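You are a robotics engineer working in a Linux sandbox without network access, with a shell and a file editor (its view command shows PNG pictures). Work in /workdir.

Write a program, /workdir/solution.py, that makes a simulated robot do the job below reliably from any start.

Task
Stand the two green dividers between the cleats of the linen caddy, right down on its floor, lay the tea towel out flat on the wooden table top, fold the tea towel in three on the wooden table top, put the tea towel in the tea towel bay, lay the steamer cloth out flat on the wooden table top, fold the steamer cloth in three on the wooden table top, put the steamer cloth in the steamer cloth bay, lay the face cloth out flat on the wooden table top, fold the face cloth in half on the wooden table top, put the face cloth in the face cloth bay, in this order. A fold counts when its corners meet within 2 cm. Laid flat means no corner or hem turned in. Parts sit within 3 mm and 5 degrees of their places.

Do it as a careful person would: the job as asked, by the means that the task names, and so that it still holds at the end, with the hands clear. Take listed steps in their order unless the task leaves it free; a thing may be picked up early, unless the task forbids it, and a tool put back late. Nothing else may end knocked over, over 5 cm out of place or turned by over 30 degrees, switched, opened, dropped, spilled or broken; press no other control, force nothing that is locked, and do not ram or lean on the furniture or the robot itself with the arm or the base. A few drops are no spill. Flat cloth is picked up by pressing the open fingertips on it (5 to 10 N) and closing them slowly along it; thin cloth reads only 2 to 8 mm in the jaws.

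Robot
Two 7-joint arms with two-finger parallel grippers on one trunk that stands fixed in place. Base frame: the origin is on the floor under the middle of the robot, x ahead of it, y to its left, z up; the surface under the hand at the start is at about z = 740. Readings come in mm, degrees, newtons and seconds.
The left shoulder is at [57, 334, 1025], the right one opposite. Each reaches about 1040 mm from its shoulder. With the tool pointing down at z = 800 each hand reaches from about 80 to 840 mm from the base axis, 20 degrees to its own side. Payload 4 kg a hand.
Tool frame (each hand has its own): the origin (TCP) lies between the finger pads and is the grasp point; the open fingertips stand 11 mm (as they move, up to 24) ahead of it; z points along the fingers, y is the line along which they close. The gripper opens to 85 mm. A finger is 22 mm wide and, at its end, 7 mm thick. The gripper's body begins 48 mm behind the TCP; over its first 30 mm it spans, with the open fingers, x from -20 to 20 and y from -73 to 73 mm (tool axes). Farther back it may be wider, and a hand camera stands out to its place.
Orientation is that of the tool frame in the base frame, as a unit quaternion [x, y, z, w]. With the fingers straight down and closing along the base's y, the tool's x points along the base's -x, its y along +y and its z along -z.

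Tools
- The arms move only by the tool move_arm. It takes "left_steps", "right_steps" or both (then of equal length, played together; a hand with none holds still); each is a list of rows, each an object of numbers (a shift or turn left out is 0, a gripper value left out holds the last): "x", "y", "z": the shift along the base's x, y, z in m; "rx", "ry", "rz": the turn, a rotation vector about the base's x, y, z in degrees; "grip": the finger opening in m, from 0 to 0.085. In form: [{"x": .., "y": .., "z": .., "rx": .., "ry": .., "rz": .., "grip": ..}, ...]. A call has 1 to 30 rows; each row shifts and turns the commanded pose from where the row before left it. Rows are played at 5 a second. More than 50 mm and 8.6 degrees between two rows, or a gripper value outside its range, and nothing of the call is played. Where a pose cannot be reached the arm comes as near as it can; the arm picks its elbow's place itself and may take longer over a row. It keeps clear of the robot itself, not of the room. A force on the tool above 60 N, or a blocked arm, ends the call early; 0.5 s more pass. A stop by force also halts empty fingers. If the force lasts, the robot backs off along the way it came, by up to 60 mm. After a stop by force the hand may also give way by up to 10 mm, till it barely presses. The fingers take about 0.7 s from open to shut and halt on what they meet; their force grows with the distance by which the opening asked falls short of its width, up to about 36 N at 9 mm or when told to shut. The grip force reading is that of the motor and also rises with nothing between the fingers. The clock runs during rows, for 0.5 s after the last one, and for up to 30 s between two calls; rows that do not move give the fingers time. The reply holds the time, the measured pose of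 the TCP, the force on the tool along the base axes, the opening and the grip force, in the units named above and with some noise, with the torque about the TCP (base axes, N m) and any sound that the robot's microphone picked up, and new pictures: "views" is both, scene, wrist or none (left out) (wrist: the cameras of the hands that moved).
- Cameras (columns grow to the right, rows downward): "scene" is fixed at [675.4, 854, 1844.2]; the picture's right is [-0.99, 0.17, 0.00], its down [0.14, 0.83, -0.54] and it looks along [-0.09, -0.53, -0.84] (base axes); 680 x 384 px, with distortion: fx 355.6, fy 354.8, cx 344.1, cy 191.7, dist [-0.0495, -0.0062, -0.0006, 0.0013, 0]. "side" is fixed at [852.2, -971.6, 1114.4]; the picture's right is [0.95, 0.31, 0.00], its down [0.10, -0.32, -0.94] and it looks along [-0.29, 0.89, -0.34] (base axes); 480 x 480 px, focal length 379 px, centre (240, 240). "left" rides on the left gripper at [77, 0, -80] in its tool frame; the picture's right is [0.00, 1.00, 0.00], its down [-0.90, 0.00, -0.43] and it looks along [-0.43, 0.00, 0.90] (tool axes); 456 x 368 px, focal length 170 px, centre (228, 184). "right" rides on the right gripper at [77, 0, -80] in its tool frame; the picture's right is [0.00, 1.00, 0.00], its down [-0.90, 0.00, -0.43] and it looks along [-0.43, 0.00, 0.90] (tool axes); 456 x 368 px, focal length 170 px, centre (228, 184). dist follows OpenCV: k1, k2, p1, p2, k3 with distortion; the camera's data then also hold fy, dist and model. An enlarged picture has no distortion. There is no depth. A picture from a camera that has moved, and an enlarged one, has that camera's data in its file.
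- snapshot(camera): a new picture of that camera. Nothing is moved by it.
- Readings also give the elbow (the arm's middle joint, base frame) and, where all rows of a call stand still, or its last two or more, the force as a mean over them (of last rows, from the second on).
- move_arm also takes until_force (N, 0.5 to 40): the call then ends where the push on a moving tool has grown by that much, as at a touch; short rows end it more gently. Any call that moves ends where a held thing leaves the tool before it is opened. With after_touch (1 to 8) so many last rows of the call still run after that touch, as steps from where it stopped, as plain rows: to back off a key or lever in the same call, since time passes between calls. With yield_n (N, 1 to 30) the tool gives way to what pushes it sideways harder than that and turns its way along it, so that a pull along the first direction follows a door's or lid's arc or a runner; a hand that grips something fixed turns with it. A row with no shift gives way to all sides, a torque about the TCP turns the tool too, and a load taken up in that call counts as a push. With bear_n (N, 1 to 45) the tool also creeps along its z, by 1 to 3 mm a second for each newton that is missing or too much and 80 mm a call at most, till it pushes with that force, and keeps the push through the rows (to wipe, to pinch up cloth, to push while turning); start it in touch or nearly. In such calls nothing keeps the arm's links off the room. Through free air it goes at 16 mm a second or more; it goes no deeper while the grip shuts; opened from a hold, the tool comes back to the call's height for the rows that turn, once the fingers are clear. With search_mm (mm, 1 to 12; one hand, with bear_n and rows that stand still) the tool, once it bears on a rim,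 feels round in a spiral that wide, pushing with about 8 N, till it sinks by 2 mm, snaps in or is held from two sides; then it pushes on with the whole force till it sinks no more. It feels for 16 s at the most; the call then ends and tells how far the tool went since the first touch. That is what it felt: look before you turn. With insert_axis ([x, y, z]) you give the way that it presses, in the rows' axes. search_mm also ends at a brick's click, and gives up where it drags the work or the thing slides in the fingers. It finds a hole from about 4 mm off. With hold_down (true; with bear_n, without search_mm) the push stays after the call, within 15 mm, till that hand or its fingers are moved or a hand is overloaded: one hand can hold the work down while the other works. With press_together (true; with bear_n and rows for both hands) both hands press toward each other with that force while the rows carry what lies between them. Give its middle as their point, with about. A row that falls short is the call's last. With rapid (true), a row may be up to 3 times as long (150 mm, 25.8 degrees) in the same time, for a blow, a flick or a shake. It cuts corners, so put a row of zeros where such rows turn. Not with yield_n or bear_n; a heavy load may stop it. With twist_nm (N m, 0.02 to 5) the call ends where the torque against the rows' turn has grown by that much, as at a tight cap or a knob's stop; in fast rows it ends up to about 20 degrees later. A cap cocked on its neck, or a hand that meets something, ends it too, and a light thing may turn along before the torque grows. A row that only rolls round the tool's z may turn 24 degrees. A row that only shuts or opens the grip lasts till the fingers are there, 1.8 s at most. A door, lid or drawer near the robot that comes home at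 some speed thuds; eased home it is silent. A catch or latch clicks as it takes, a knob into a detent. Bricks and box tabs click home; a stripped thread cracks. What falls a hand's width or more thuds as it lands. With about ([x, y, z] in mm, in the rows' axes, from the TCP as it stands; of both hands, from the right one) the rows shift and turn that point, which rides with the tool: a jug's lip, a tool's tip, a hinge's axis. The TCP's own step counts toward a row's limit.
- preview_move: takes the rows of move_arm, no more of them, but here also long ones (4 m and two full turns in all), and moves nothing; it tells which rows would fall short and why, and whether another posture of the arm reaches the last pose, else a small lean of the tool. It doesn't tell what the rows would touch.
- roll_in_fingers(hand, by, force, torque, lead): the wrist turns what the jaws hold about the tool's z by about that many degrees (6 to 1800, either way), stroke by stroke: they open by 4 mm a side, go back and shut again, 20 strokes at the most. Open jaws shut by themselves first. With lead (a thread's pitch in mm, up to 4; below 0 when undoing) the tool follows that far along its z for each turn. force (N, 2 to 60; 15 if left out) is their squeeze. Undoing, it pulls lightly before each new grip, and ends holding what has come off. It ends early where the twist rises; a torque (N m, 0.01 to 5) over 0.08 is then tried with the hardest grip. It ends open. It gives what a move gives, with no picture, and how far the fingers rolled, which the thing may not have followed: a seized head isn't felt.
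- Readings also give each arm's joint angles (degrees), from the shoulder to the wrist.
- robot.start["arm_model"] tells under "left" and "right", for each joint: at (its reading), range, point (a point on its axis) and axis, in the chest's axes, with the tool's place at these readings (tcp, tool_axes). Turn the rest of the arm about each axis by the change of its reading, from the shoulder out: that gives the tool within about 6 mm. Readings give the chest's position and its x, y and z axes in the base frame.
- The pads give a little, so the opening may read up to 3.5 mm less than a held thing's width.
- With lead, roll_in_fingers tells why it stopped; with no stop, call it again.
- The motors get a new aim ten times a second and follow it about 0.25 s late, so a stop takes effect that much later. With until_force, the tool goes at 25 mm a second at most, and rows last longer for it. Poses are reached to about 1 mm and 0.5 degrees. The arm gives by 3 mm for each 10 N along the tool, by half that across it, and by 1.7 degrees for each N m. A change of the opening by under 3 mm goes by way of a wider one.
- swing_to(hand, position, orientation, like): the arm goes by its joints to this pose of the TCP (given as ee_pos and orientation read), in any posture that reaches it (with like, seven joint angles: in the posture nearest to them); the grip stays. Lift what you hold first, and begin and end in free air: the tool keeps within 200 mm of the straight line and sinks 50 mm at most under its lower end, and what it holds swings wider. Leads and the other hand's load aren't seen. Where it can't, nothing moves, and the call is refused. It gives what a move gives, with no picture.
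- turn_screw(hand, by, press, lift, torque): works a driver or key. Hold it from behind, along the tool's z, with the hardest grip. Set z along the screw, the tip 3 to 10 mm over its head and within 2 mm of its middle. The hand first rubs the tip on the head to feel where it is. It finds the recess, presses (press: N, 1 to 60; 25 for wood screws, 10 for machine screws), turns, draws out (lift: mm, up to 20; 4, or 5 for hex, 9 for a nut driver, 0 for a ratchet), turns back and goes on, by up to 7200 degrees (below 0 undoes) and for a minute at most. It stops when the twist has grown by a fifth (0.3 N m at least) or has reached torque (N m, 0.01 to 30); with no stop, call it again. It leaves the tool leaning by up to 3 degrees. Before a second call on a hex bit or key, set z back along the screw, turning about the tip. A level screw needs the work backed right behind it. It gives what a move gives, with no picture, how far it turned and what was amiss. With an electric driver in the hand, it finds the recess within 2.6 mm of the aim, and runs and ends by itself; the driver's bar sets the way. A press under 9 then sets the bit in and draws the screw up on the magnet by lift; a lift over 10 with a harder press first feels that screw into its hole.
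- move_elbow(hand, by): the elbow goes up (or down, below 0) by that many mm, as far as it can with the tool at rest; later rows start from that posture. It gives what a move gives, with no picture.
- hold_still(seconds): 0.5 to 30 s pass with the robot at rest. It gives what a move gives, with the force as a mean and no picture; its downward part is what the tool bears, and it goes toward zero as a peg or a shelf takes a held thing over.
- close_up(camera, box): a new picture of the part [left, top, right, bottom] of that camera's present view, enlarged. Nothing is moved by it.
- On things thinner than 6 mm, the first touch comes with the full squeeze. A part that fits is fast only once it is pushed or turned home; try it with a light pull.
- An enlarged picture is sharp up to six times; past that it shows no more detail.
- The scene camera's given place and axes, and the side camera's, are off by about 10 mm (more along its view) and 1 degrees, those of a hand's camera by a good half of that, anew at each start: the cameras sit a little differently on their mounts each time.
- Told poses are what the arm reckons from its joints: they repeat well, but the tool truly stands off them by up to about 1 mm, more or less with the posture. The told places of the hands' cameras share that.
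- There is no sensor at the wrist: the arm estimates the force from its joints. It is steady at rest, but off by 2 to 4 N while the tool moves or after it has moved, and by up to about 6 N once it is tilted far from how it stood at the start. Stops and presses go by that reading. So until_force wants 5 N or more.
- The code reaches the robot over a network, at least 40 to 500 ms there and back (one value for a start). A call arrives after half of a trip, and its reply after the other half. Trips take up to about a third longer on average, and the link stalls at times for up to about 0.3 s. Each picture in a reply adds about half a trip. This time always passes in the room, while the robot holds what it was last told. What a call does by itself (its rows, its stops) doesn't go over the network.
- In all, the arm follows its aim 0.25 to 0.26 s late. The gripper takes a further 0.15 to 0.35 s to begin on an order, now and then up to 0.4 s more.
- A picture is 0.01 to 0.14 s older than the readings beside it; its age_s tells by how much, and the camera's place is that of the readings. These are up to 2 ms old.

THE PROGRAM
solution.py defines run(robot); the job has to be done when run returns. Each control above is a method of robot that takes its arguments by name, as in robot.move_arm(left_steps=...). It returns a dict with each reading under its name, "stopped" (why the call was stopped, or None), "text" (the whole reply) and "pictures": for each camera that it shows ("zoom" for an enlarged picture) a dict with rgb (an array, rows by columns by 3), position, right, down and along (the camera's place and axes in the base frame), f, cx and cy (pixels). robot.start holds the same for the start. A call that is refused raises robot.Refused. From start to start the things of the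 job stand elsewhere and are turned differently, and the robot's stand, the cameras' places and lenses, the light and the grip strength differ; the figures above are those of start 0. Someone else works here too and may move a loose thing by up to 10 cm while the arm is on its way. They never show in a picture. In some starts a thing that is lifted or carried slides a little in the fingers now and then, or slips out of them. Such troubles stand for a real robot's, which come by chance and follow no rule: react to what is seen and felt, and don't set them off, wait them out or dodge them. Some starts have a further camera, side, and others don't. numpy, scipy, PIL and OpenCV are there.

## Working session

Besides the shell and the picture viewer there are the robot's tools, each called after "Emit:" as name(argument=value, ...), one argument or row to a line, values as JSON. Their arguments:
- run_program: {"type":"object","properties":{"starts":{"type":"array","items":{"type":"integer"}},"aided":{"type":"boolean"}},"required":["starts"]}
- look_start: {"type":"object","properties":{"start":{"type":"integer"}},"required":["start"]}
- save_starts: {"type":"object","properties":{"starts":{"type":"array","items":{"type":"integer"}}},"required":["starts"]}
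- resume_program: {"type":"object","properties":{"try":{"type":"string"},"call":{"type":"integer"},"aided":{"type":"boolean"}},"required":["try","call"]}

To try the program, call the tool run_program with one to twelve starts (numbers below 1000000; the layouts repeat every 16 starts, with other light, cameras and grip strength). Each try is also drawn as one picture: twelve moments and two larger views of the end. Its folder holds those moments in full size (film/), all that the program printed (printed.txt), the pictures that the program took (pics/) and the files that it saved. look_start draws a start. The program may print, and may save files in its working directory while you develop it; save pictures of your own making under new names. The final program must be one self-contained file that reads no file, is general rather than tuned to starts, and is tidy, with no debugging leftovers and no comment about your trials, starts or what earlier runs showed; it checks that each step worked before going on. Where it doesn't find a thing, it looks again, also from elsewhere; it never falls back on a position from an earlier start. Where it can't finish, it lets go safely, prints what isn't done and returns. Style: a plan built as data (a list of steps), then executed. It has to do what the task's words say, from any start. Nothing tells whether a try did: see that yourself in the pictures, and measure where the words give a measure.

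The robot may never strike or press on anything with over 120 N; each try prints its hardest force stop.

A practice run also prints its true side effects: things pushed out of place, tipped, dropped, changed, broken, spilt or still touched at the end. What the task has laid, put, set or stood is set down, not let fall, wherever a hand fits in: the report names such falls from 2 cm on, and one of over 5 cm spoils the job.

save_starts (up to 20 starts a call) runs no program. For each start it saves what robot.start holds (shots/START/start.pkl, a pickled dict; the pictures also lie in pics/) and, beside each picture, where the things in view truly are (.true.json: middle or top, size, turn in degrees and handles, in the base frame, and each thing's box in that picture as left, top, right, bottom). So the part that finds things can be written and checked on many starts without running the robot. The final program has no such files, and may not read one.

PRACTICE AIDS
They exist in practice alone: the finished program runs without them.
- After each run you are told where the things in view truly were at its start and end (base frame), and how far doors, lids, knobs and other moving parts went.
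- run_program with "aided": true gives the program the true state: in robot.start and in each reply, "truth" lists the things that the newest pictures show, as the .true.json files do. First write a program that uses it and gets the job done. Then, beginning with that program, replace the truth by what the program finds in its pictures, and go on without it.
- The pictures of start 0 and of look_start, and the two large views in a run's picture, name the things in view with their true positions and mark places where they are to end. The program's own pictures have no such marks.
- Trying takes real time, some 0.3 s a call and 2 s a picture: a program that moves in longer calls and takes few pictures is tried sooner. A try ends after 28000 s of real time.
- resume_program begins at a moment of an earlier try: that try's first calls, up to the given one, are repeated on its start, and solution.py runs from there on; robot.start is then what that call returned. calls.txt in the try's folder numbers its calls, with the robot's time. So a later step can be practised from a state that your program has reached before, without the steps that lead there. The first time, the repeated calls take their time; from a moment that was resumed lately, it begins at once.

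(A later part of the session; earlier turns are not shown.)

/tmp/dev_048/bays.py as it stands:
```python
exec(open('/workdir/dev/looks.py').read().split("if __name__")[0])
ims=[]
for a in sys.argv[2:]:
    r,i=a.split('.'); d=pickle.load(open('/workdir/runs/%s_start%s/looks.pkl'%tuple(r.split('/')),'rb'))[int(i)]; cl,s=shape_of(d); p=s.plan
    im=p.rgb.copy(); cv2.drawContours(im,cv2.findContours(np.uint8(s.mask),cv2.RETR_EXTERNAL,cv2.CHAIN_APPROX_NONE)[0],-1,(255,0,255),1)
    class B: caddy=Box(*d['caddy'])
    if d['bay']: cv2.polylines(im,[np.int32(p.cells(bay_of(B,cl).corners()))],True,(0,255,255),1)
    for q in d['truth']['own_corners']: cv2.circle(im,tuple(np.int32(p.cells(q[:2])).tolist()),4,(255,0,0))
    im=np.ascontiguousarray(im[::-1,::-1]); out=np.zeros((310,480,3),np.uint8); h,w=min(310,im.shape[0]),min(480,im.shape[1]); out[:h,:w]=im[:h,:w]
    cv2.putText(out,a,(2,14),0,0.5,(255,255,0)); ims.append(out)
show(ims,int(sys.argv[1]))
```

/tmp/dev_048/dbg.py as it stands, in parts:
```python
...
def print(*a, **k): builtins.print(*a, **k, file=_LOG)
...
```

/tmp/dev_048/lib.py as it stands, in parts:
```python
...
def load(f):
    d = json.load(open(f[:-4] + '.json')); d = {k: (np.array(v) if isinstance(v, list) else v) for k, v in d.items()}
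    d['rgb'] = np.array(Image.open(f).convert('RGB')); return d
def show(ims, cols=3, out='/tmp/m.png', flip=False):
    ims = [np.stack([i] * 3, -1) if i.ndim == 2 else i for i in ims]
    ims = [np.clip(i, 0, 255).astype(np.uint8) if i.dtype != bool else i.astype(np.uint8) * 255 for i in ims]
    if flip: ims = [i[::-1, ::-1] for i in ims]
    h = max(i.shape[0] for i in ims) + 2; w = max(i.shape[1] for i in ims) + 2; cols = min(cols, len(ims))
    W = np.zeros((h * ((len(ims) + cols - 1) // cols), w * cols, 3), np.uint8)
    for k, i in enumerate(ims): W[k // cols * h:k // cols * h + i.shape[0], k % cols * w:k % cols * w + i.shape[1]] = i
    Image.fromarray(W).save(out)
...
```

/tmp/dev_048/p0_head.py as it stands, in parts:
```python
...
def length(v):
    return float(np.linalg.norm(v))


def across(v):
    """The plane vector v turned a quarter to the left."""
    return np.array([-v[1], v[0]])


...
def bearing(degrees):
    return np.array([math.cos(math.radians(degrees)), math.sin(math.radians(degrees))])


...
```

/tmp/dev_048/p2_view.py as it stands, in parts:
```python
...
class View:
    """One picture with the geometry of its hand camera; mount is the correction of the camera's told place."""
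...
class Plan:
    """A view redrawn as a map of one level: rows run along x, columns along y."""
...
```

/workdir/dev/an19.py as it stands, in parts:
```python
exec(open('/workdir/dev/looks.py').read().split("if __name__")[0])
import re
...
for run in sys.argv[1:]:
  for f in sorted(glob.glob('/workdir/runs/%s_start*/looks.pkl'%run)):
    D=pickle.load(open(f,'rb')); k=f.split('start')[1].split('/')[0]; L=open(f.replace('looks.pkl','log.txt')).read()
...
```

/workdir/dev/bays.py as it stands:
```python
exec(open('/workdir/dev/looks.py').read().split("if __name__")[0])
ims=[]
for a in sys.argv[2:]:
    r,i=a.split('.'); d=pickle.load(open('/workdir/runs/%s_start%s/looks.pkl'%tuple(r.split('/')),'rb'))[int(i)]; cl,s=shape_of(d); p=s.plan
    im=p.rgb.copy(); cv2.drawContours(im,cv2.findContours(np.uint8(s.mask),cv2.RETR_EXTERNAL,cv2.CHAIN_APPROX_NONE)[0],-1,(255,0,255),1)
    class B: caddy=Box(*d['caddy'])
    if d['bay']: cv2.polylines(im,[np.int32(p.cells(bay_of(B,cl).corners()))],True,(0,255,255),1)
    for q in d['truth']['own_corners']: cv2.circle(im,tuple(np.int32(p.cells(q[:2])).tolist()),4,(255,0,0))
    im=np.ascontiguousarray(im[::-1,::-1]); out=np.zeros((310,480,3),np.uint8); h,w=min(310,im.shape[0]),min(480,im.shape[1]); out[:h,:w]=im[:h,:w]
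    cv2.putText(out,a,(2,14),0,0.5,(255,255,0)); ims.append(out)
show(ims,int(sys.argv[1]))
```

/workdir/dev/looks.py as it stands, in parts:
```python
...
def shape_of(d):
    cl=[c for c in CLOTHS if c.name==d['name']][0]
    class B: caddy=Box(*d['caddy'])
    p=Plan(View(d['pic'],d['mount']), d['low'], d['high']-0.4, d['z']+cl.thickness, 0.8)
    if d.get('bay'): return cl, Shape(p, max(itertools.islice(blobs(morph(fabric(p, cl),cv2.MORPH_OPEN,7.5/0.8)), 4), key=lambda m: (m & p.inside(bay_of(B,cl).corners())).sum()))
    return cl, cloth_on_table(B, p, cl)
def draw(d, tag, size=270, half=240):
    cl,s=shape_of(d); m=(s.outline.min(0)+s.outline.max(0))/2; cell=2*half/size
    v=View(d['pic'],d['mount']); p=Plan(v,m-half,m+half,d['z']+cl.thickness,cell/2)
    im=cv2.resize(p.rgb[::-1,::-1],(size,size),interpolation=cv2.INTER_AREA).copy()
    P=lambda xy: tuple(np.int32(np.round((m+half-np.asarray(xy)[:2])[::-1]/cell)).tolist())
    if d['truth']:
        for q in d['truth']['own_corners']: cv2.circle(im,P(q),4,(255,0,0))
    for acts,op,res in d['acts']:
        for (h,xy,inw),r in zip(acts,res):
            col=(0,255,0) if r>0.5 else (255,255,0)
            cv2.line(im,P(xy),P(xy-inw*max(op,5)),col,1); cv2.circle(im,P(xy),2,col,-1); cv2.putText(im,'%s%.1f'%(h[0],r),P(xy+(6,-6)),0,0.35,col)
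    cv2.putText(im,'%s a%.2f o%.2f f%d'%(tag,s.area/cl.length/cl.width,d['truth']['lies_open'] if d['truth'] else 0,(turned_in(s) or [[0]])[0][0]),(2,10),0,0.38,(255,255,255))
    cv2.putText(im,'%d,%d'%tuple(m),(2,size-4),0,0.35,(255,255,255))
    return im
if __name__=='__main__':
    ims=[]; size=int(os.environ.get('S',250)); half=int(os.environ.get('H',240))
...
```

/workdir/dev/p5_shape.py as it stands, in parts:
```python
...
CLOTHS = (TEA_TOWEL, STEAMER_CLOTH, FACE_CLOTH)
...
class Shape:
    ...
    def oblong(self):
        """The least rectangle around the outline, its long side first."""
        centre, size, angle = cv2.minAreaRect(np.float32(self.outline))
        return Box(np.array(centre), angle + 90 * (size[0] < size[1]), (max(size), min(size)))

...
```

View /tmp/m.png

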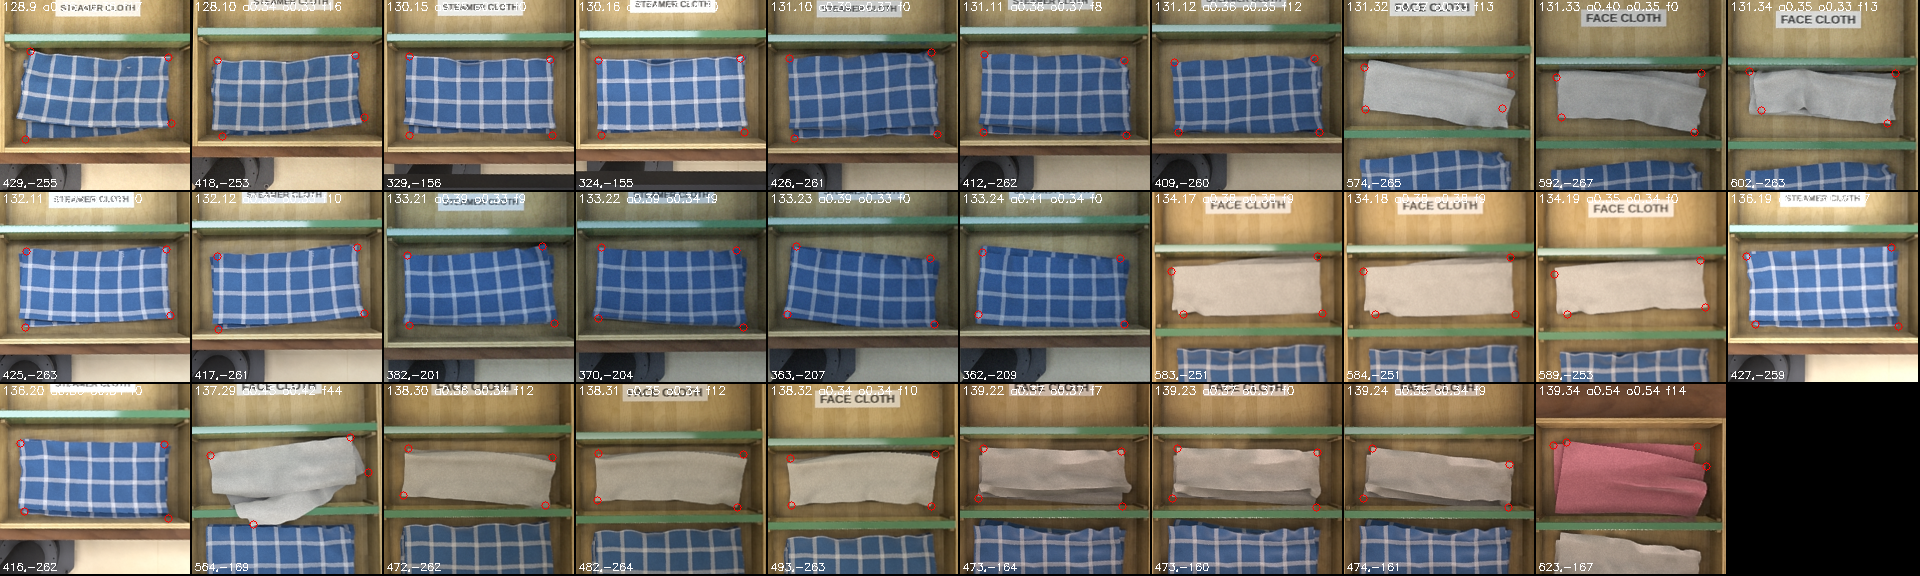

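```bash
cd /workdir; cat > dev/an20.py <<'EOF'
exec(open('/workdir/dev/looks.py').read().split("if __name__")[0])
ims=[]
def errs(d,way):
    c=np.array(d['truth']['own_corners']); sd=[length((c[j]-c[j-1])[:2]) for j in range(4)]; j=int(sd[0]>sd[1]); out=[]
    for a,b in ((c[j],c[j-1]),(c[j+2],c[j+1])):
        if a[2]<b[2]: a,b=b,a
        out.append((b[1],'%+3d/%+3d/%2d'%((a-b)[:2]@way,(a-b)[:2]@across(way),a[2]-b[2])))
    return ' '.join(o for _,o in sorted(out))
for run in sys.argv[1:]:
  for f in sorted(glob.glob('/workdir/runs/%s_start*/looks.pkl'%run)):
    D=pickle.load(open(f,'rb')); k=f.split('start')[1].split('/')[0]
    for i,d in enumerate(D):
        if d['name']=='face cloth' and d['bay'] and d['step']=='stow' and d['truth']:
            W=[]
            for e in (D[i-1],d):
                cl,s=shape_of(e); w=across(bearing(s.oblong.angle)); W.append(w*np.sign((np.array(e['truth']['own_corners'])[:,:2].mean(0)-s.centre)@w))
                p=Plan(View(e['pic'],e['mount']),s.centre-(85,150),s.centre+(85,150),s.plan.z,0.65); im=np.ascontiguousarray(p.rgb[::-1,::-1]); cv2.putText(im,'%s %s'%(k,errs(e,W[-1])),(2,12),0,0.45,(255,255,0)); ims.append(im)
            print(run,k,'table',errs(D[i-1],W[0]),'| bay',errs(d,W[1]),'way',np.round(W[1],1),D[i-1]['acts'][-1][2])
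show(ims[-24:],4)
EOF
python3 dev/an20.py 048 049
```

```text
048 116 table  +1/ -4/ 7  +8/ -4/ 6 | bay  +0/ +0/ 7  +2/ -2/ 7 way [ 1. -0.] [7.9, 7.6]
048 117 table  +8/ +1/ 7  +4/ +2/ 6 | bay  +2/ +6/ 7  -9/ +7/ 3 way [ 1.  -0.1] [12.0, 8.4]
048 118 table -17/ -7/11  +4/ -9/ 7 | bay -35/ -6/11  +2/-15/ 7 way [1.  0.1] [8.4, 8.4]
048 124 table +11/ +3/ 0  +6/ +3/ 5 | bay  +2/ +6/ 5  -1/ +4/ 5 way [ 1. -0.] [7.6, 6.0]
048 126 table +10/ -4/ 6 +12/ -2/ 6 | bay -12/ -6/ 3  -3/ -7/ 8 way [ 1. -0.] [10.4, 7.2]
049 128 table +13/ -1/ 6  +6/ +0/ 7 | bay  -5/-13/ 8  +3/-12/ 6 way [ 1.  -0.1] [7.0, 7.8]
049 129 table  -9/ +3/ 0 +14/ -2/ 9 | bay  -6/ -9/ 2  +4/-10/ 8 way [1. 0.] [7.8, 7.0]
049 130 table  +9/ +0/13  +9/ +1/ 8 | bay  -5/ -4/12  +3/ -6/11 way [1. 0.] [6.8, 8.2]
049 134 table  +4/ -1/ 8  +6/ -1/ 4 | bay -17/ -9/ 8  +2/ -8/ 6 way [1. 0.] [7.4, 11.7]
049 135 table  +4/ -1/ 5 +10/ +0/10 | bay  -9/ +3/ 6 -18/ +1/10 way [1. 0.] [8.4, 9.1]
049 139 table  +6/ -3/ 5 -10/ +4/ 0 | bay -34/-17/ 3  +5/-22/ 3 way [ 1. -0.] [6.7, 6.4]
```

View /tmp/m.png

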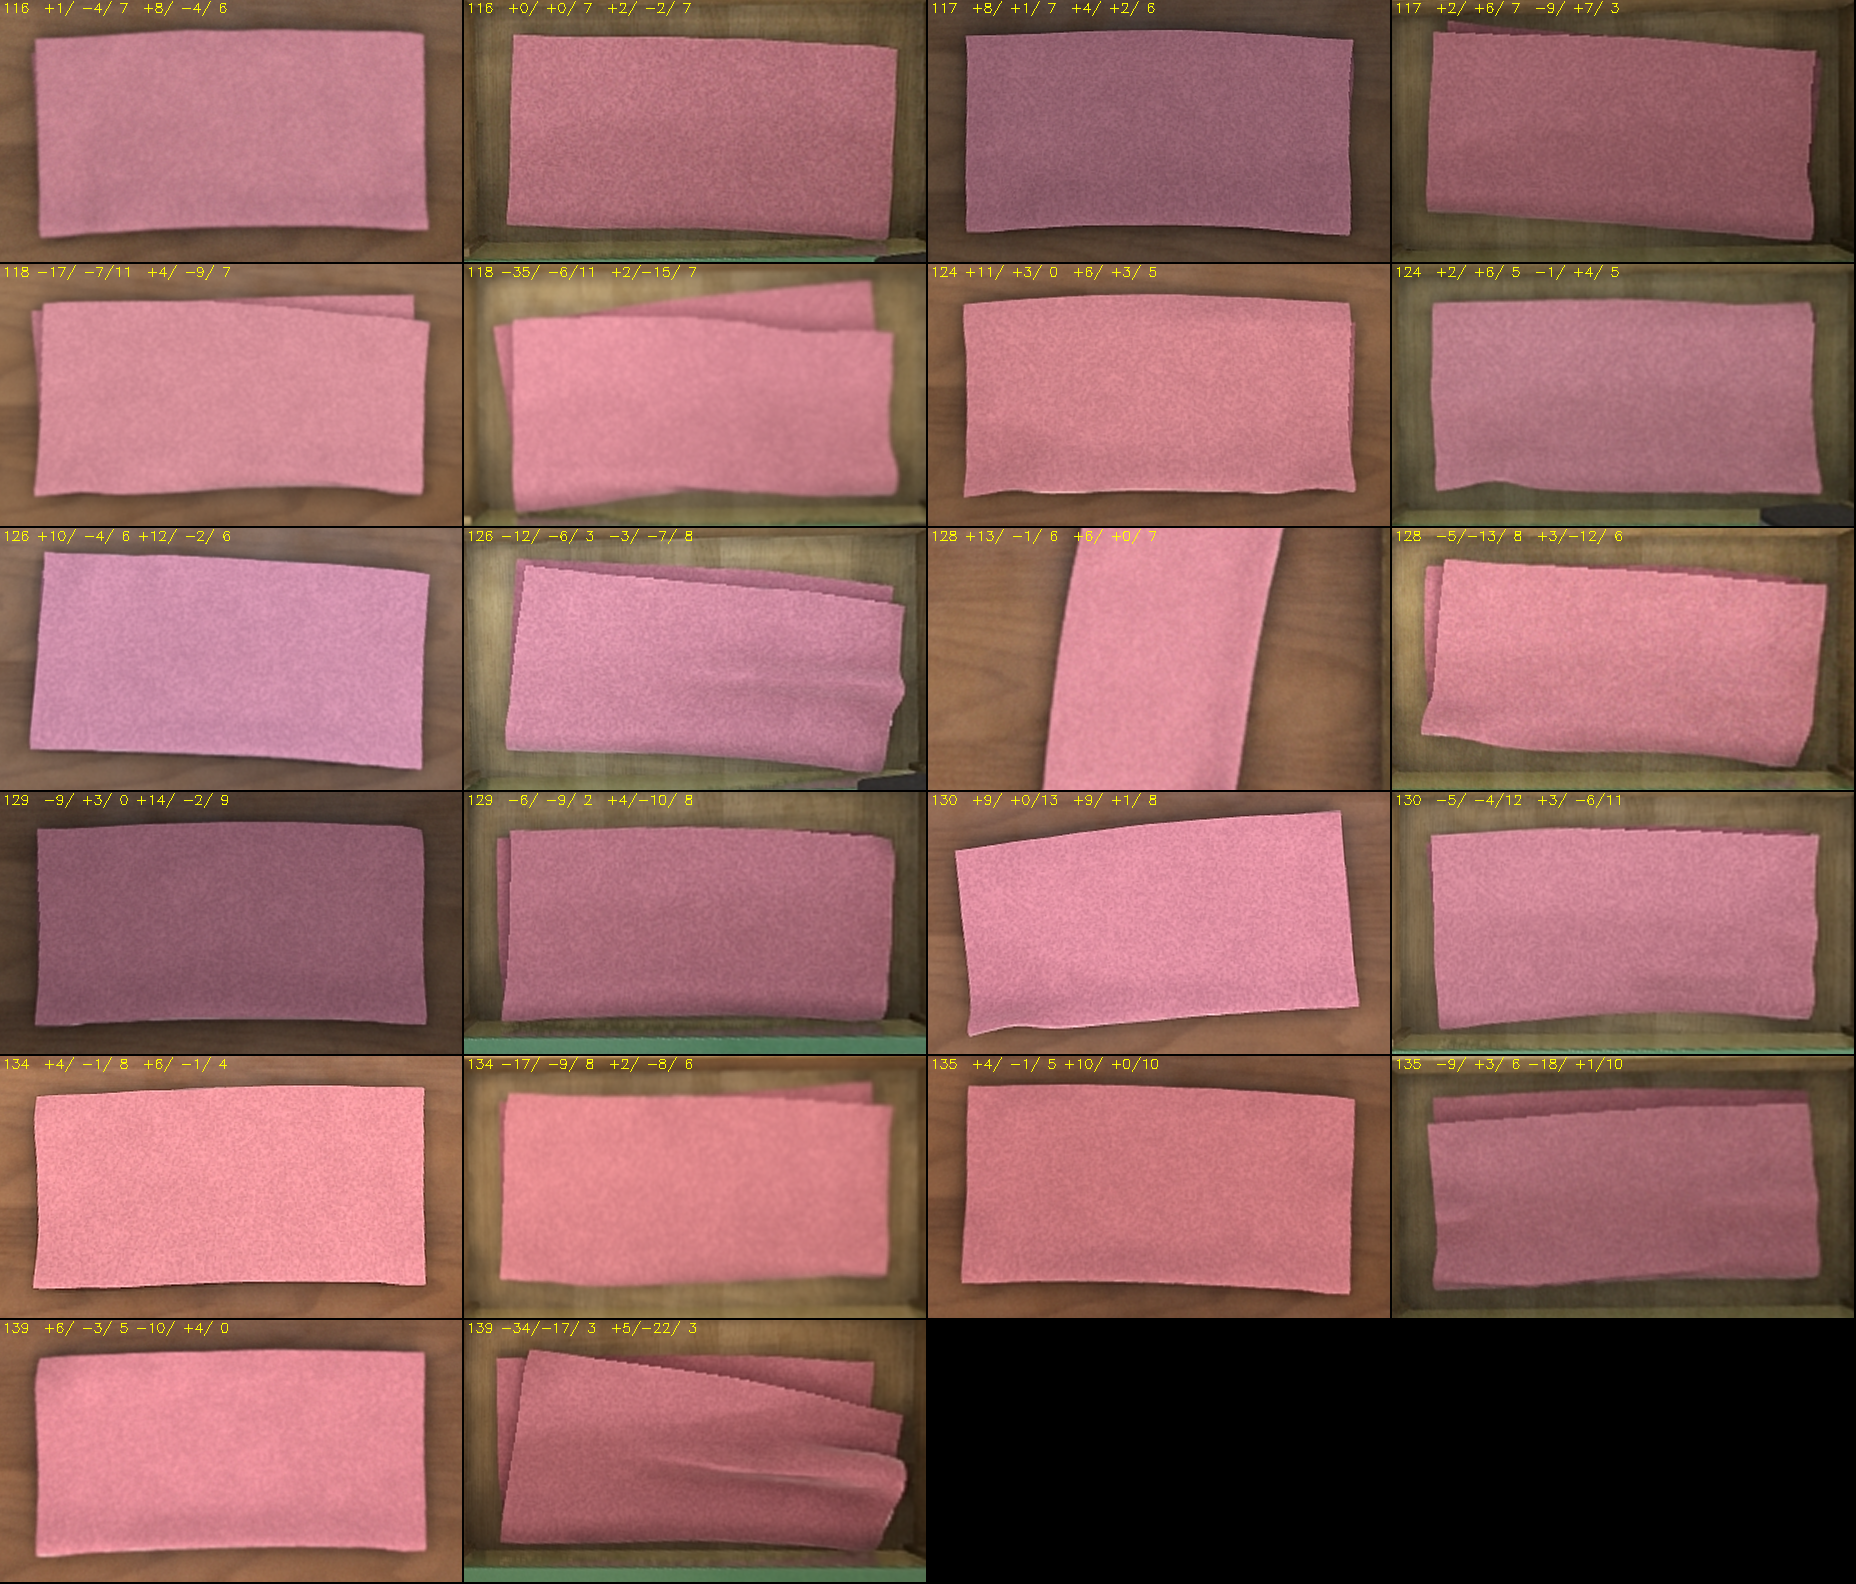

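```bash
cd /workdir; python3 dev/bays.py 4 049/133.21 049/133.22 049/133.23 049/133.24 049/131.32 049/131.33 049/131.34 049/136.36 049/134.17 049/134.18 049/139.22 049/139.23; for a in "134 17 19" "139 22 24" "138 30 32"; do set -- $a; sed -n "/^LOOK $2 /,/^LOOK $3 /p" runs/049_start$1/log.txt | sed -E 's/ j\[[^]]*\]//g; s/real=[0-9]+ //' | cut -c1-130; done
```

```text
LOOK 17 stow steamer cloth area 0.38 sides [101. 254.  86. 258.] fault [10, 8] [[538, -383, 750], [637, -374, 751], [612, -120, 74
  #307 t=636.4 move_arm 14  R [598.1, -325.7, 836.1] F[0.3, 0.9, 3.2] o60.8/0
  #308 t=637.8 move_arm 3  R [597.2, -325.8, 777.6] F[-1.2, 0.4, 2.1] o60.8/0
  #309 t=640.2 move_arm 8 {'bear_n': 5} R [597.3, -325.4, 772.4] F[-0.6, 0.3, 2.5] o60.8/0
  #310 t=641.8 move_arm 4 {'bear_n': 5} R [614.6, -325.6, 770.0] F[0.9, 1.8, 2.8] o60.8/0
  #311 t=643.2 move_arm 2  R [614.6, -324.8, 840.1] F[0.3, 1.2, 0.8] o60.8/0
  #312 t=646.8 move_arm 14  L [539.6, 424.6, 970.1] F[-1.0, 0.8, 0.3] o29.6/0 | R [582.2, -300.0, 1016.8] F[-0.1, 0.3, 0.7] o85.0/
LOOK 18 stow steamer cloth area 0.38 sides [103. 254.  86. 258.] fault [9, 9] [[538, -383, 750], [637, -374, 751], [612, -120, 747
  #314 t=650.9 move_arm 14  R [596.5, -325.3, 835.3] F[-1.5, 2.0, 1.1] o60.5/0
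  #315 t=652.4 move_arm 3  R [597.0, -325.4, 778.3] F[-0.8, 1.7, 1.4] o60.5/0
  #316 t=654.8 move_arm 8 {'bear_n': 5} R [597.4, -325.3, 770.3] F[-2.1, 1.0, 0.9] o60.5/0
  #317 t=656.5 move_arm 4 {'bear_n': 5} R [615.7, -325.3, 767.3] F[-2.6, 0.1, 3.6] o60.5/1
  #318 t=657.6 move_arm 2  R [616.2, -326.0, 837.3] F[-0.7, 0.9, 1.6] o60.5/0
  #319 t=661.2 move_arm 14  L [539.5, 424.7, 970.1] F[-1.1, -0.4, 0.8] o29.6/0 | R [581.8, -299.2, 1017.1] F[0.0, 1.8, 1.0] o85.0/
LOOK 19 stow steamer cloth area 0.35 sides [ 84. 255.  85. 256.] fault [] [[555, -382, 765], [637, -374, 758], [613, -121, 747], [
LOOK 22 stow steamer cloth area 0.37 sides [ 97. 251.  84. 255.] fault [8] [[527, -39, 751], [441, -31, 752], [427, -282, 747], [5
  #360 t=746.4 move_arm 14  R [463.7, -243.5, 835.5] F[0.9, -0.5, 0.7] o60.3/0
  #361 t=747.8 move_arm 3  R [464.3, -242.8, 777.8] F[-0.8, 1.2, 3.3] o60.3/0
  #362 t=750.2 move_arm 8 {'bear_n': 5} R [464.0, -242.9, 773.7] F[-0.1, 0.5, 2.9] o60.3/0
  #363 t=752.1 move_arm 5 {'bear_n': 5} R [440.6, -243.1, 770.1] F[0.9, 0.4, 0.9] o60.3/0
  #364 t=753.4 move_arm 2  R [440.0, -243.0, 840.5] F[0.0, 0.3, 1.0] o60.3/0
  #365 t=757.1 move_arm 14  L [441.8, 520.8, 969.9] F[-1.6, -1.0, -1.2] o29.9/0 | R [484.6, -203.5, 1017.0] F[1.9, 0.5, 1.2] o85.3
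LOOK 23 stow steamer cloth area 0.37 sides [ 98. 252.  83. 254.] fault [] [[527, -39, 751], [441, -31, 752], [426, -280, 747], [52
  #367 t=761.2 move_arm 14  R [463.0, -234.1, 835.9] F[0.4, 0.5, 1.6] o60.3/0
  #368 t=762.6 move_arm 3  R [463.5, -235.5, 777.9] F[1.3, 0.9, 1.0] o60.3/0
  #369 t=765.2 move_arm 8 {'bear_n': 5} R [463.7, -235.4, 770.3] F[2.2, 0.4, 1.7] o60.3/0
  #370 t=767.0 move_arm 5 {'bear_n': 5} R [441.3, -235.2, 767.4] F[2.8, 1.1, 4.5] o60.3/1
  #371 t=768.2 move_arm 2  R [440.4, -235.7, 836.9] F[0.1, 0.1, 0.3] o60.3/0
  #372 t=771.8 move_arm 14  L [441.8, 520.8, 969.9] F[1.4, -1.1, -1.5] o29.9/0 | R [485.2, -203.1, 1016.6] F[1.0, 0.4, 1.4] o85.3/
LOOK 24 stow steamer cloth area 0.35 sides [ 87. 254.  84. 254.] fault [9, 8] [[528, -45, 751], [442, -30, 752], [425, -281, 746],
LOOK 30 stow steamer cloth area 0.36 sides [ 92. 263.  80. 250.] fault [12] [[444, -131, 754], [428, -377, 775], [511, -389, 747],
  #492 t=971.7 move_arm 14  R [482.6, -337.9, 835.4] F[-2.2, -1.6, -0.9] o60.3/0
  #493 t=973.0 move_arm 3  R [483.6, -339.0, 778.4] F[-0.9, 0.3, -1.7] o60.3/0
  #494 t=975.3 move_arm 8 {'bear_n': 5} R [483.6, -338.5, 767.0] F[-2.7, -0.1, 2.7] o60.3/1
  #495 t=976.6 move_arm 3 {'bear_n': 5} R [497.0, -338.5, 766.9] F[-4.9, 0.4, 4.8] o60.3/1
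  #496 t=977.7 move_arm 2  R [496.2, -339.0, 834.4] F[-1.0, 0.8, -0.6] o60.3/0
  #497 t=981.3 move_arm 14  L [440.6, 425.5, 969.6] F[1.2, 0.6, -0.4] o30.3/0 | R [485.9, -299.1, 1017.4] F[-3.0, 0.0, 0.3] o85.1/
LOOK 31 stow steamer cloth area 0.35 sides [ 94. 264.  79. 245.] fault [13] [[445, -135, 756], [434, -379, 754], [525, -389, 747],
  #499 t=985.2 move_arm 14  R [495.1, -339.1, 836.1] F[-1.7, -0.1, -0.1] o60.3/0
  #500 t=986.5 move_arm 3  R [496.2, -338.2, 777.4] F[-1.0, -0.4, -0.9] o59.9/0
  #501 t=988.8 move_arm 8 {'bear_n': 5} R [497.1, -338.4, 766.6] F[-2.9, 0.1, 6.8] o60.3/1
  #502 t=990.1 move_arm 3 {'bear_n': 5} R [508.6, -338.0, 766.6] F[-5.4, -0.4, 3.4] o60.3/2
  #503 t=991.4 move_arm 2  R [509.1, -337.9, 834.6] F[-1.9, 0.5, 0.0] o60.3/0
  #504 t=994.9 move_arm 14  L [442.0, 425.5, 969.6] F[1.2, 1.0, -0.9] o30.3/0 | R [485.6, -298.0, 1016.8] F[-2.3, -1.3, -2.4] o85.
LOOK 32 stow steamer cloth area 0.34 sides [ 91. 264.  80. 243.] fault [11, 8] [[448, -139, 756], [447, -381, 754], [537, -389, 74
```

View /tmp/m.png

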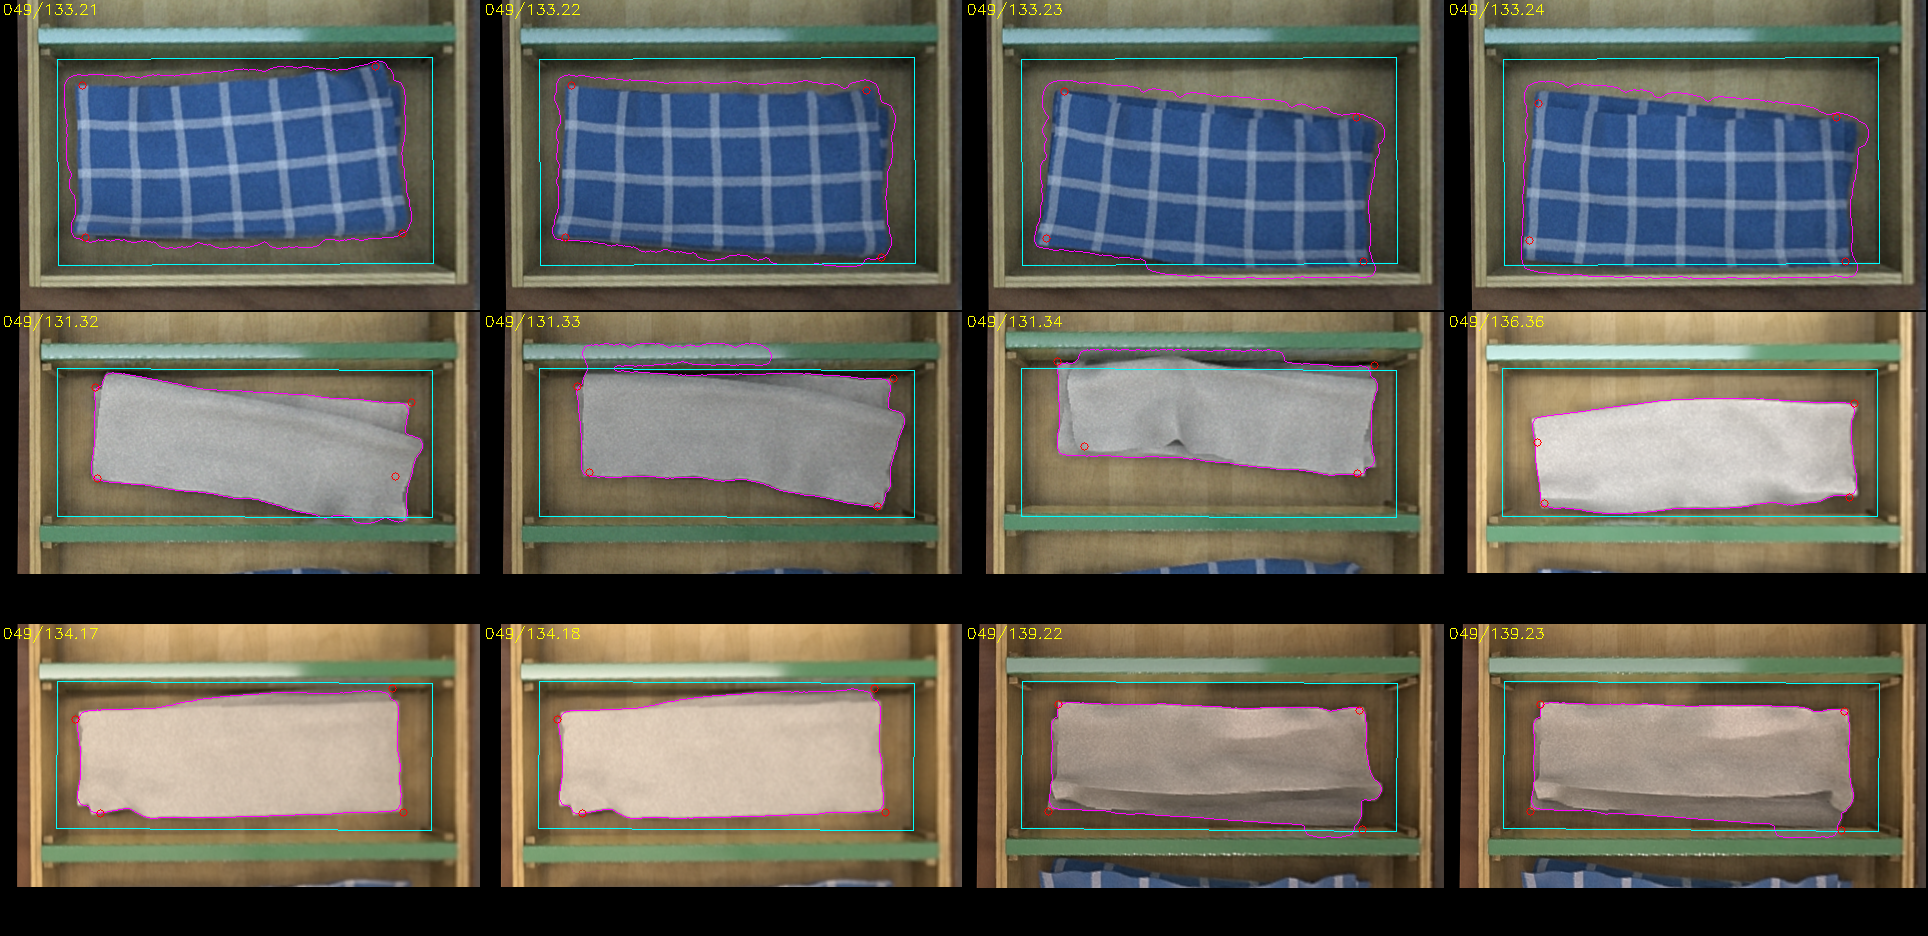

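```bash
cd /workdir; wc -l dev/p[0-9]_*.py; cat dev/p5_shape.py
```

```text
   58 dev/p0_head.py
  202 dev/p1_arms.py
  179 dev/p2_view.py
  216 dev/p3_bench.py
  256 dev/p4_dividers.py
  162 dev/p5_shape.py
  225 dev/p6_grip.py
  411 dev/p7_cloth.py
   38 dev/p8_plan.py
 1747 total


# ---------------------------------------------------------------- seeing cloth

# bay: where its bay lies along the caddy; overshoot: how far past its place a fold is drawn;
# leeway: how much wider than its share of the length the fold looks when its corners only just meet.
Cloth = namedtuple("Cloth", "name colour length width thickness layers bay bay_width overshoot leeway")
TEA_TOWEL = Cloth("tea towel", BLUE, 380.0, 250.0, 2.0, 3, -150.0, 165.0, 2.0, 16.5)
STEAMER_CLOTH = Cloth("steamer cloth", GREY, 250.0, 250.0, 2.0, 3, 3.5, 118.0, 10.0, 16.5)
FACE_CLOTH = Cloth("face cloth", PINK, 240.0, 240.0, 5.0, 2, 153.5, 158.0, 15.0, 13.5)
CLOTHS = (TEA_TOWEL, STEAMER_CLOTH, FACE_CLOTH)

Tip = namedtuple("Tip", "index xy inward angle")
End = namedtuple("End", "width middle")


def fabric(plan, cloth):
    """The cells of a plan that show this cloth; the tea towel's white checks are told by the blue beside them."""
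    blue = morph(plan.classes == BLUE, cv2.MORPH_OPEN, 1.5 / plan.cell)
    checks = morph(blue, cv2.MORPH_DILATE, 9 / plan.cell) & np.isin(plan.classes, (BLUE, GREY))
    mask = checks if cloth.colour == BLUE else (plan.classes == cloth.colour) & ~checks
    return morph(morph(mask, cv2.MORPH_CLOSE, 1.5 / plan.cell), cv2.MORPH_OPEN, 1 / plan.cell)


class Shape:
    """The outline of a cloth seen from above, as points a millimetre apart that run counterclockwise."""

    def __init__(self, plan, mask):
        self.plan = plan
        contour = max(cv2.findContours(np.uint8(mask), cv2.RETR_EXTERNAL, cv2.CHAIN_APPROX_NONE)[0], key=len)
        self.mask = cv2.fillPoly(np.zeros(mask.shape, np.uint8), [contour], 1) > 0
        self.area = self.mask.sum() * plan.cell ** 2
        self.centre = plan.places(self.mask).mean(0)
        ring = gaussian_filter1d(plan.xy(contour[:, 0]), 1.0, axis=0, mode="wrap")
        ring = np.vstack([ring, ring[:1]])
        run = np.r_[0, np.cumsum(np.linalg.norm(np.diff(ring, axis=0), axis=1))]
        self.outline = np.transpose([np.interp(np.arange(0, run[-1], 1.0), run, ring[:, k]) for k in (0, 1)])

    def stretch_of(self, first, last):
        return self.outline[np.arange(first, last + 1) % len(self.outline)]

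    @cached_property
    def tips(self):
        """The outward bends of the outline."""
        ahead, behind = (np.roll(self.outline, shift, 0) - self.outline for shift in (-14, 14))
        bend = np.degrees(np.arctan2(behind[:, 1] * ahead[:, 0] - behind[:, 0] * ahead[:, 1], (behind * ahead).sum(1))) % 360
        tips = []
        for k in np.flatnonzero((bend < 150) & (bend == minimum_filter1d(bend, 25, mode="wrap"))):
            sides = [self.stretch_of(k + 5, k + 20), self.stretch_of(k - 20, k - 5)[::-1]]
            ways = [unit(side[8:].mean(0) - side[:8].mean(0)) for side in sides]
            angle = (heading(ways[1]) - heading(ways[0])) % 360
            tips.append(Tip(k, self.outline[k], bearing(heading(ways[0]) + angle / 2), bend[k]))
        return tips

    @cached_property
    def frame(self):
        """The four corners, counterclockwise, at which straight lines along the outline's sides meet."""
        corners = cv2.boxPoints(cv2.minAreaRect(np.float32(self.outline))).astype(float)
        corners = corners[np.argsort([heading(corner - self.centre) for corner in corners])]
        for reach in (25, 8):
            lines = []
            for start, end in zip(corners, np.roll(corners, -1, 0)):
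                way = unit(end - start)
                along, aside = ((self.outline - start) @ np.transpose([way, across(way)])).T
                side = self.outline[(np.abs(aside) < reach) & (along > 12) & (along < length(end - start) - 12)]
                line = cv2.fitLine(np.float32(side), cv2.DIST_L1, 0, 0.01, 0.01).ravel() if len(side) > 30 else np.r_[way, start]
                lines.append(np.r_[across(line[:2]), -across(line[:2]) @ line[2:]])
            meetings = np.cross(np.roll(lines, 1, 0), lines)
            corners = meetings[:, :2] / meetings[:, 2:]
        return corners

    @cached_property
    def sides(self):
        """The length of the frame from each corner to the next."""
        return np.linalg.norm(np.roll(self.frame, -1, 0) - self.frame, axis=1)

    @cached_property
    def oblong(self):
        """The least rectangle around the outline, its long side first."""
        centre, size, angle = cv2.minAreaRect(np.float32(self.outline))
        return Box(np.array(centre), angle + 90 * (size[0] < size[1]), (max(size), min(size)))

    @cached_property
    def ends(self):
        """The width and the middle of an oblong outline near each of its ends, the narrower first."""
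        along, aside = self.oblong.local(self.outline).T
        edges = {place: aside[np.abs(along - place) < 15] for place in (along.min() + 22, along.max() - 22)}
        ends = [End(np.ptp(edge), self.oblong.point((place, edge.min() + np.ptp(edge) / 2))) for place, edge in edges.items()]
        return sorted(ends, key=lambda end: end.width)

    def size_errors(self, long, short):
        """How much longer each side of the frame is than that of a rectangle of this size."""
        return min((self.sides - size for size in ((long, short) * 2, (short, long) * 2)), key=length)

    def nearest_point(self, xy):
        return self.outline[np.argmin(np.linalg.norm(self.outline - xy, axis=1))]

    def depth(self, xy):
        """How far inside the outline each place lies; below 0 outside."""
        inside, outside = (cv2.distanceTransform(np.uint8(mask), cv2.DIST_L2, 5) for mask in (self.mask, ~self.mask))
        cells = np.clip(np.int32(np.round(self.plan.cells(xy))), 0, np.array(self.mask.shape[::-1]) - 1)
        return (inside - outside)[cells[..., 1], cells[..., 0]] * self.plan.cell


def cloth_on_table(bench, plan, cloth):
    """The largest patch of this cloth in a plan, to the left of the caddy; None if there is none to speak of."""
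    caddy_side = Box(bench.caddy.point((0, -300)), bench.caddy.angle, (1400, CADDY_SIZE[1] + 606))
    mask = next(blobs(fabric(plan, cloth) & ~plan.inside(caddy_side.corners())), None)
    return Shape(plan, mask) if mask is not None and mask.sum() * plan.cell ** 2 > 4000 else None


def overview(bench, place, height=470.0):
    bench.travel({"left": bench.camera_over("left", place + (45, 0), height), "right": bench.rest("right")})
    return Plan(bench.view("left"), bench.low + 4, bench.high - 4, bench.z, 2.0)


def find_cloth(bench, cloth):
    """Bring the left camera over a cloth and give its shape."""
    lookouts = [bench.caddy.point(p) for p in ((40, 560), (100, 760), (150, 330), (-100, 400))]
    place = bench.places.get(cloth, lookouts[0])
    for _ in range(8):
        shape = cloth_on_table(bench, overview(bench, place), cloth)
        if shape is None and not lookouts:
            break
        if shape is None:
            place = lookouts.pop(0)
            continue
        low, high = np.maximum(shape.outline.min(0) - 45, bench.low + 4), np.minimum(shape.outline.max(0) + 45, bench.high - 4)
        if length((low + high) / 2 - place) < 75:
            view = bench.view("left", np.insert(Box((low + high) / 2, 0.0, high - low).corners(), 2, bench.z, 1))
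            shape = cloth_on_table(bench, Plan(view, low, high, bench.z + cloth.thickness, 0.8), cloth)
            if shape:
                bench.places[cloth] = shape.centre
                return shape
        place = (low + high) / 2
    raise Trouble("the %s is not to be found on the table" % cloth.name)


def bay_of(bench, cloth):
    return Box(bench.caddy.point((cloth.bay, 0)), bench.caddy.angle, (cloth.bay_width, DIVIDER_TOP[0] + 2))


def cloth_in_bay(bench, cloth, bay):
    """Bring the right camera over a bay and give the shape of what shows of the cloth there, if any."""
    bench.travel({"left": bench.rest("left"), "right": bench.camera_over("right", bay.point((0, 30)), 360, bay.angle + 90, 2)})
    frame, z = bay.corners(45), bench.z + CADDY_FLOOR + cloth.layers * cloth.thickness
    plan = Plan(bench.view("right", np.insert(frame, 2, z, 1)), frame.min(0), frame.max(0), z, 0.8)
    masks = itertools.islice(blobs(morph(fabric(plan, cloth), cv2.MORPH_OPEN, 7.5 / plan.cell)), 4)
    mask = max(masks, key=lambda mask: (mask & plan.inside(bay.corners())).sum(), default=None)
    return Shape(plan, mask) if mask is not None and mask.sum() * plan.cell ** 2 > 6000 else None


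def has_moved(bench, cloth, shape, hand, rise):
    """Whether the camera of a hand that hovers over a cloth sees it elsewhere; rise is how high the cloth may stand."""
    view = bench.view(hand)
    plan = Plan(view, np.maximum(view.eye[:2] - 190, bench.low + 6), np.minimum(view.eye[:2] + 190, bench.high - 6), shape.plan.z, 2.0)
    wrong = 0
    for mask, sign in ((plan.classes == WOOD, 1), (fabric(plan, cloth) & ~plan.inside(bench.caddy.corners(60)), -1)):
        places = plan.places(mask)
        leeway = 8 + rise * np.linalg.norm(places - view.eye[:2], axis=1) / (view.eye[2] - bench.z - rise)
        wrong += (sign * shape.depth(places) > leeway).sum() * plan.cell ** 2
    return wrong > 500
```

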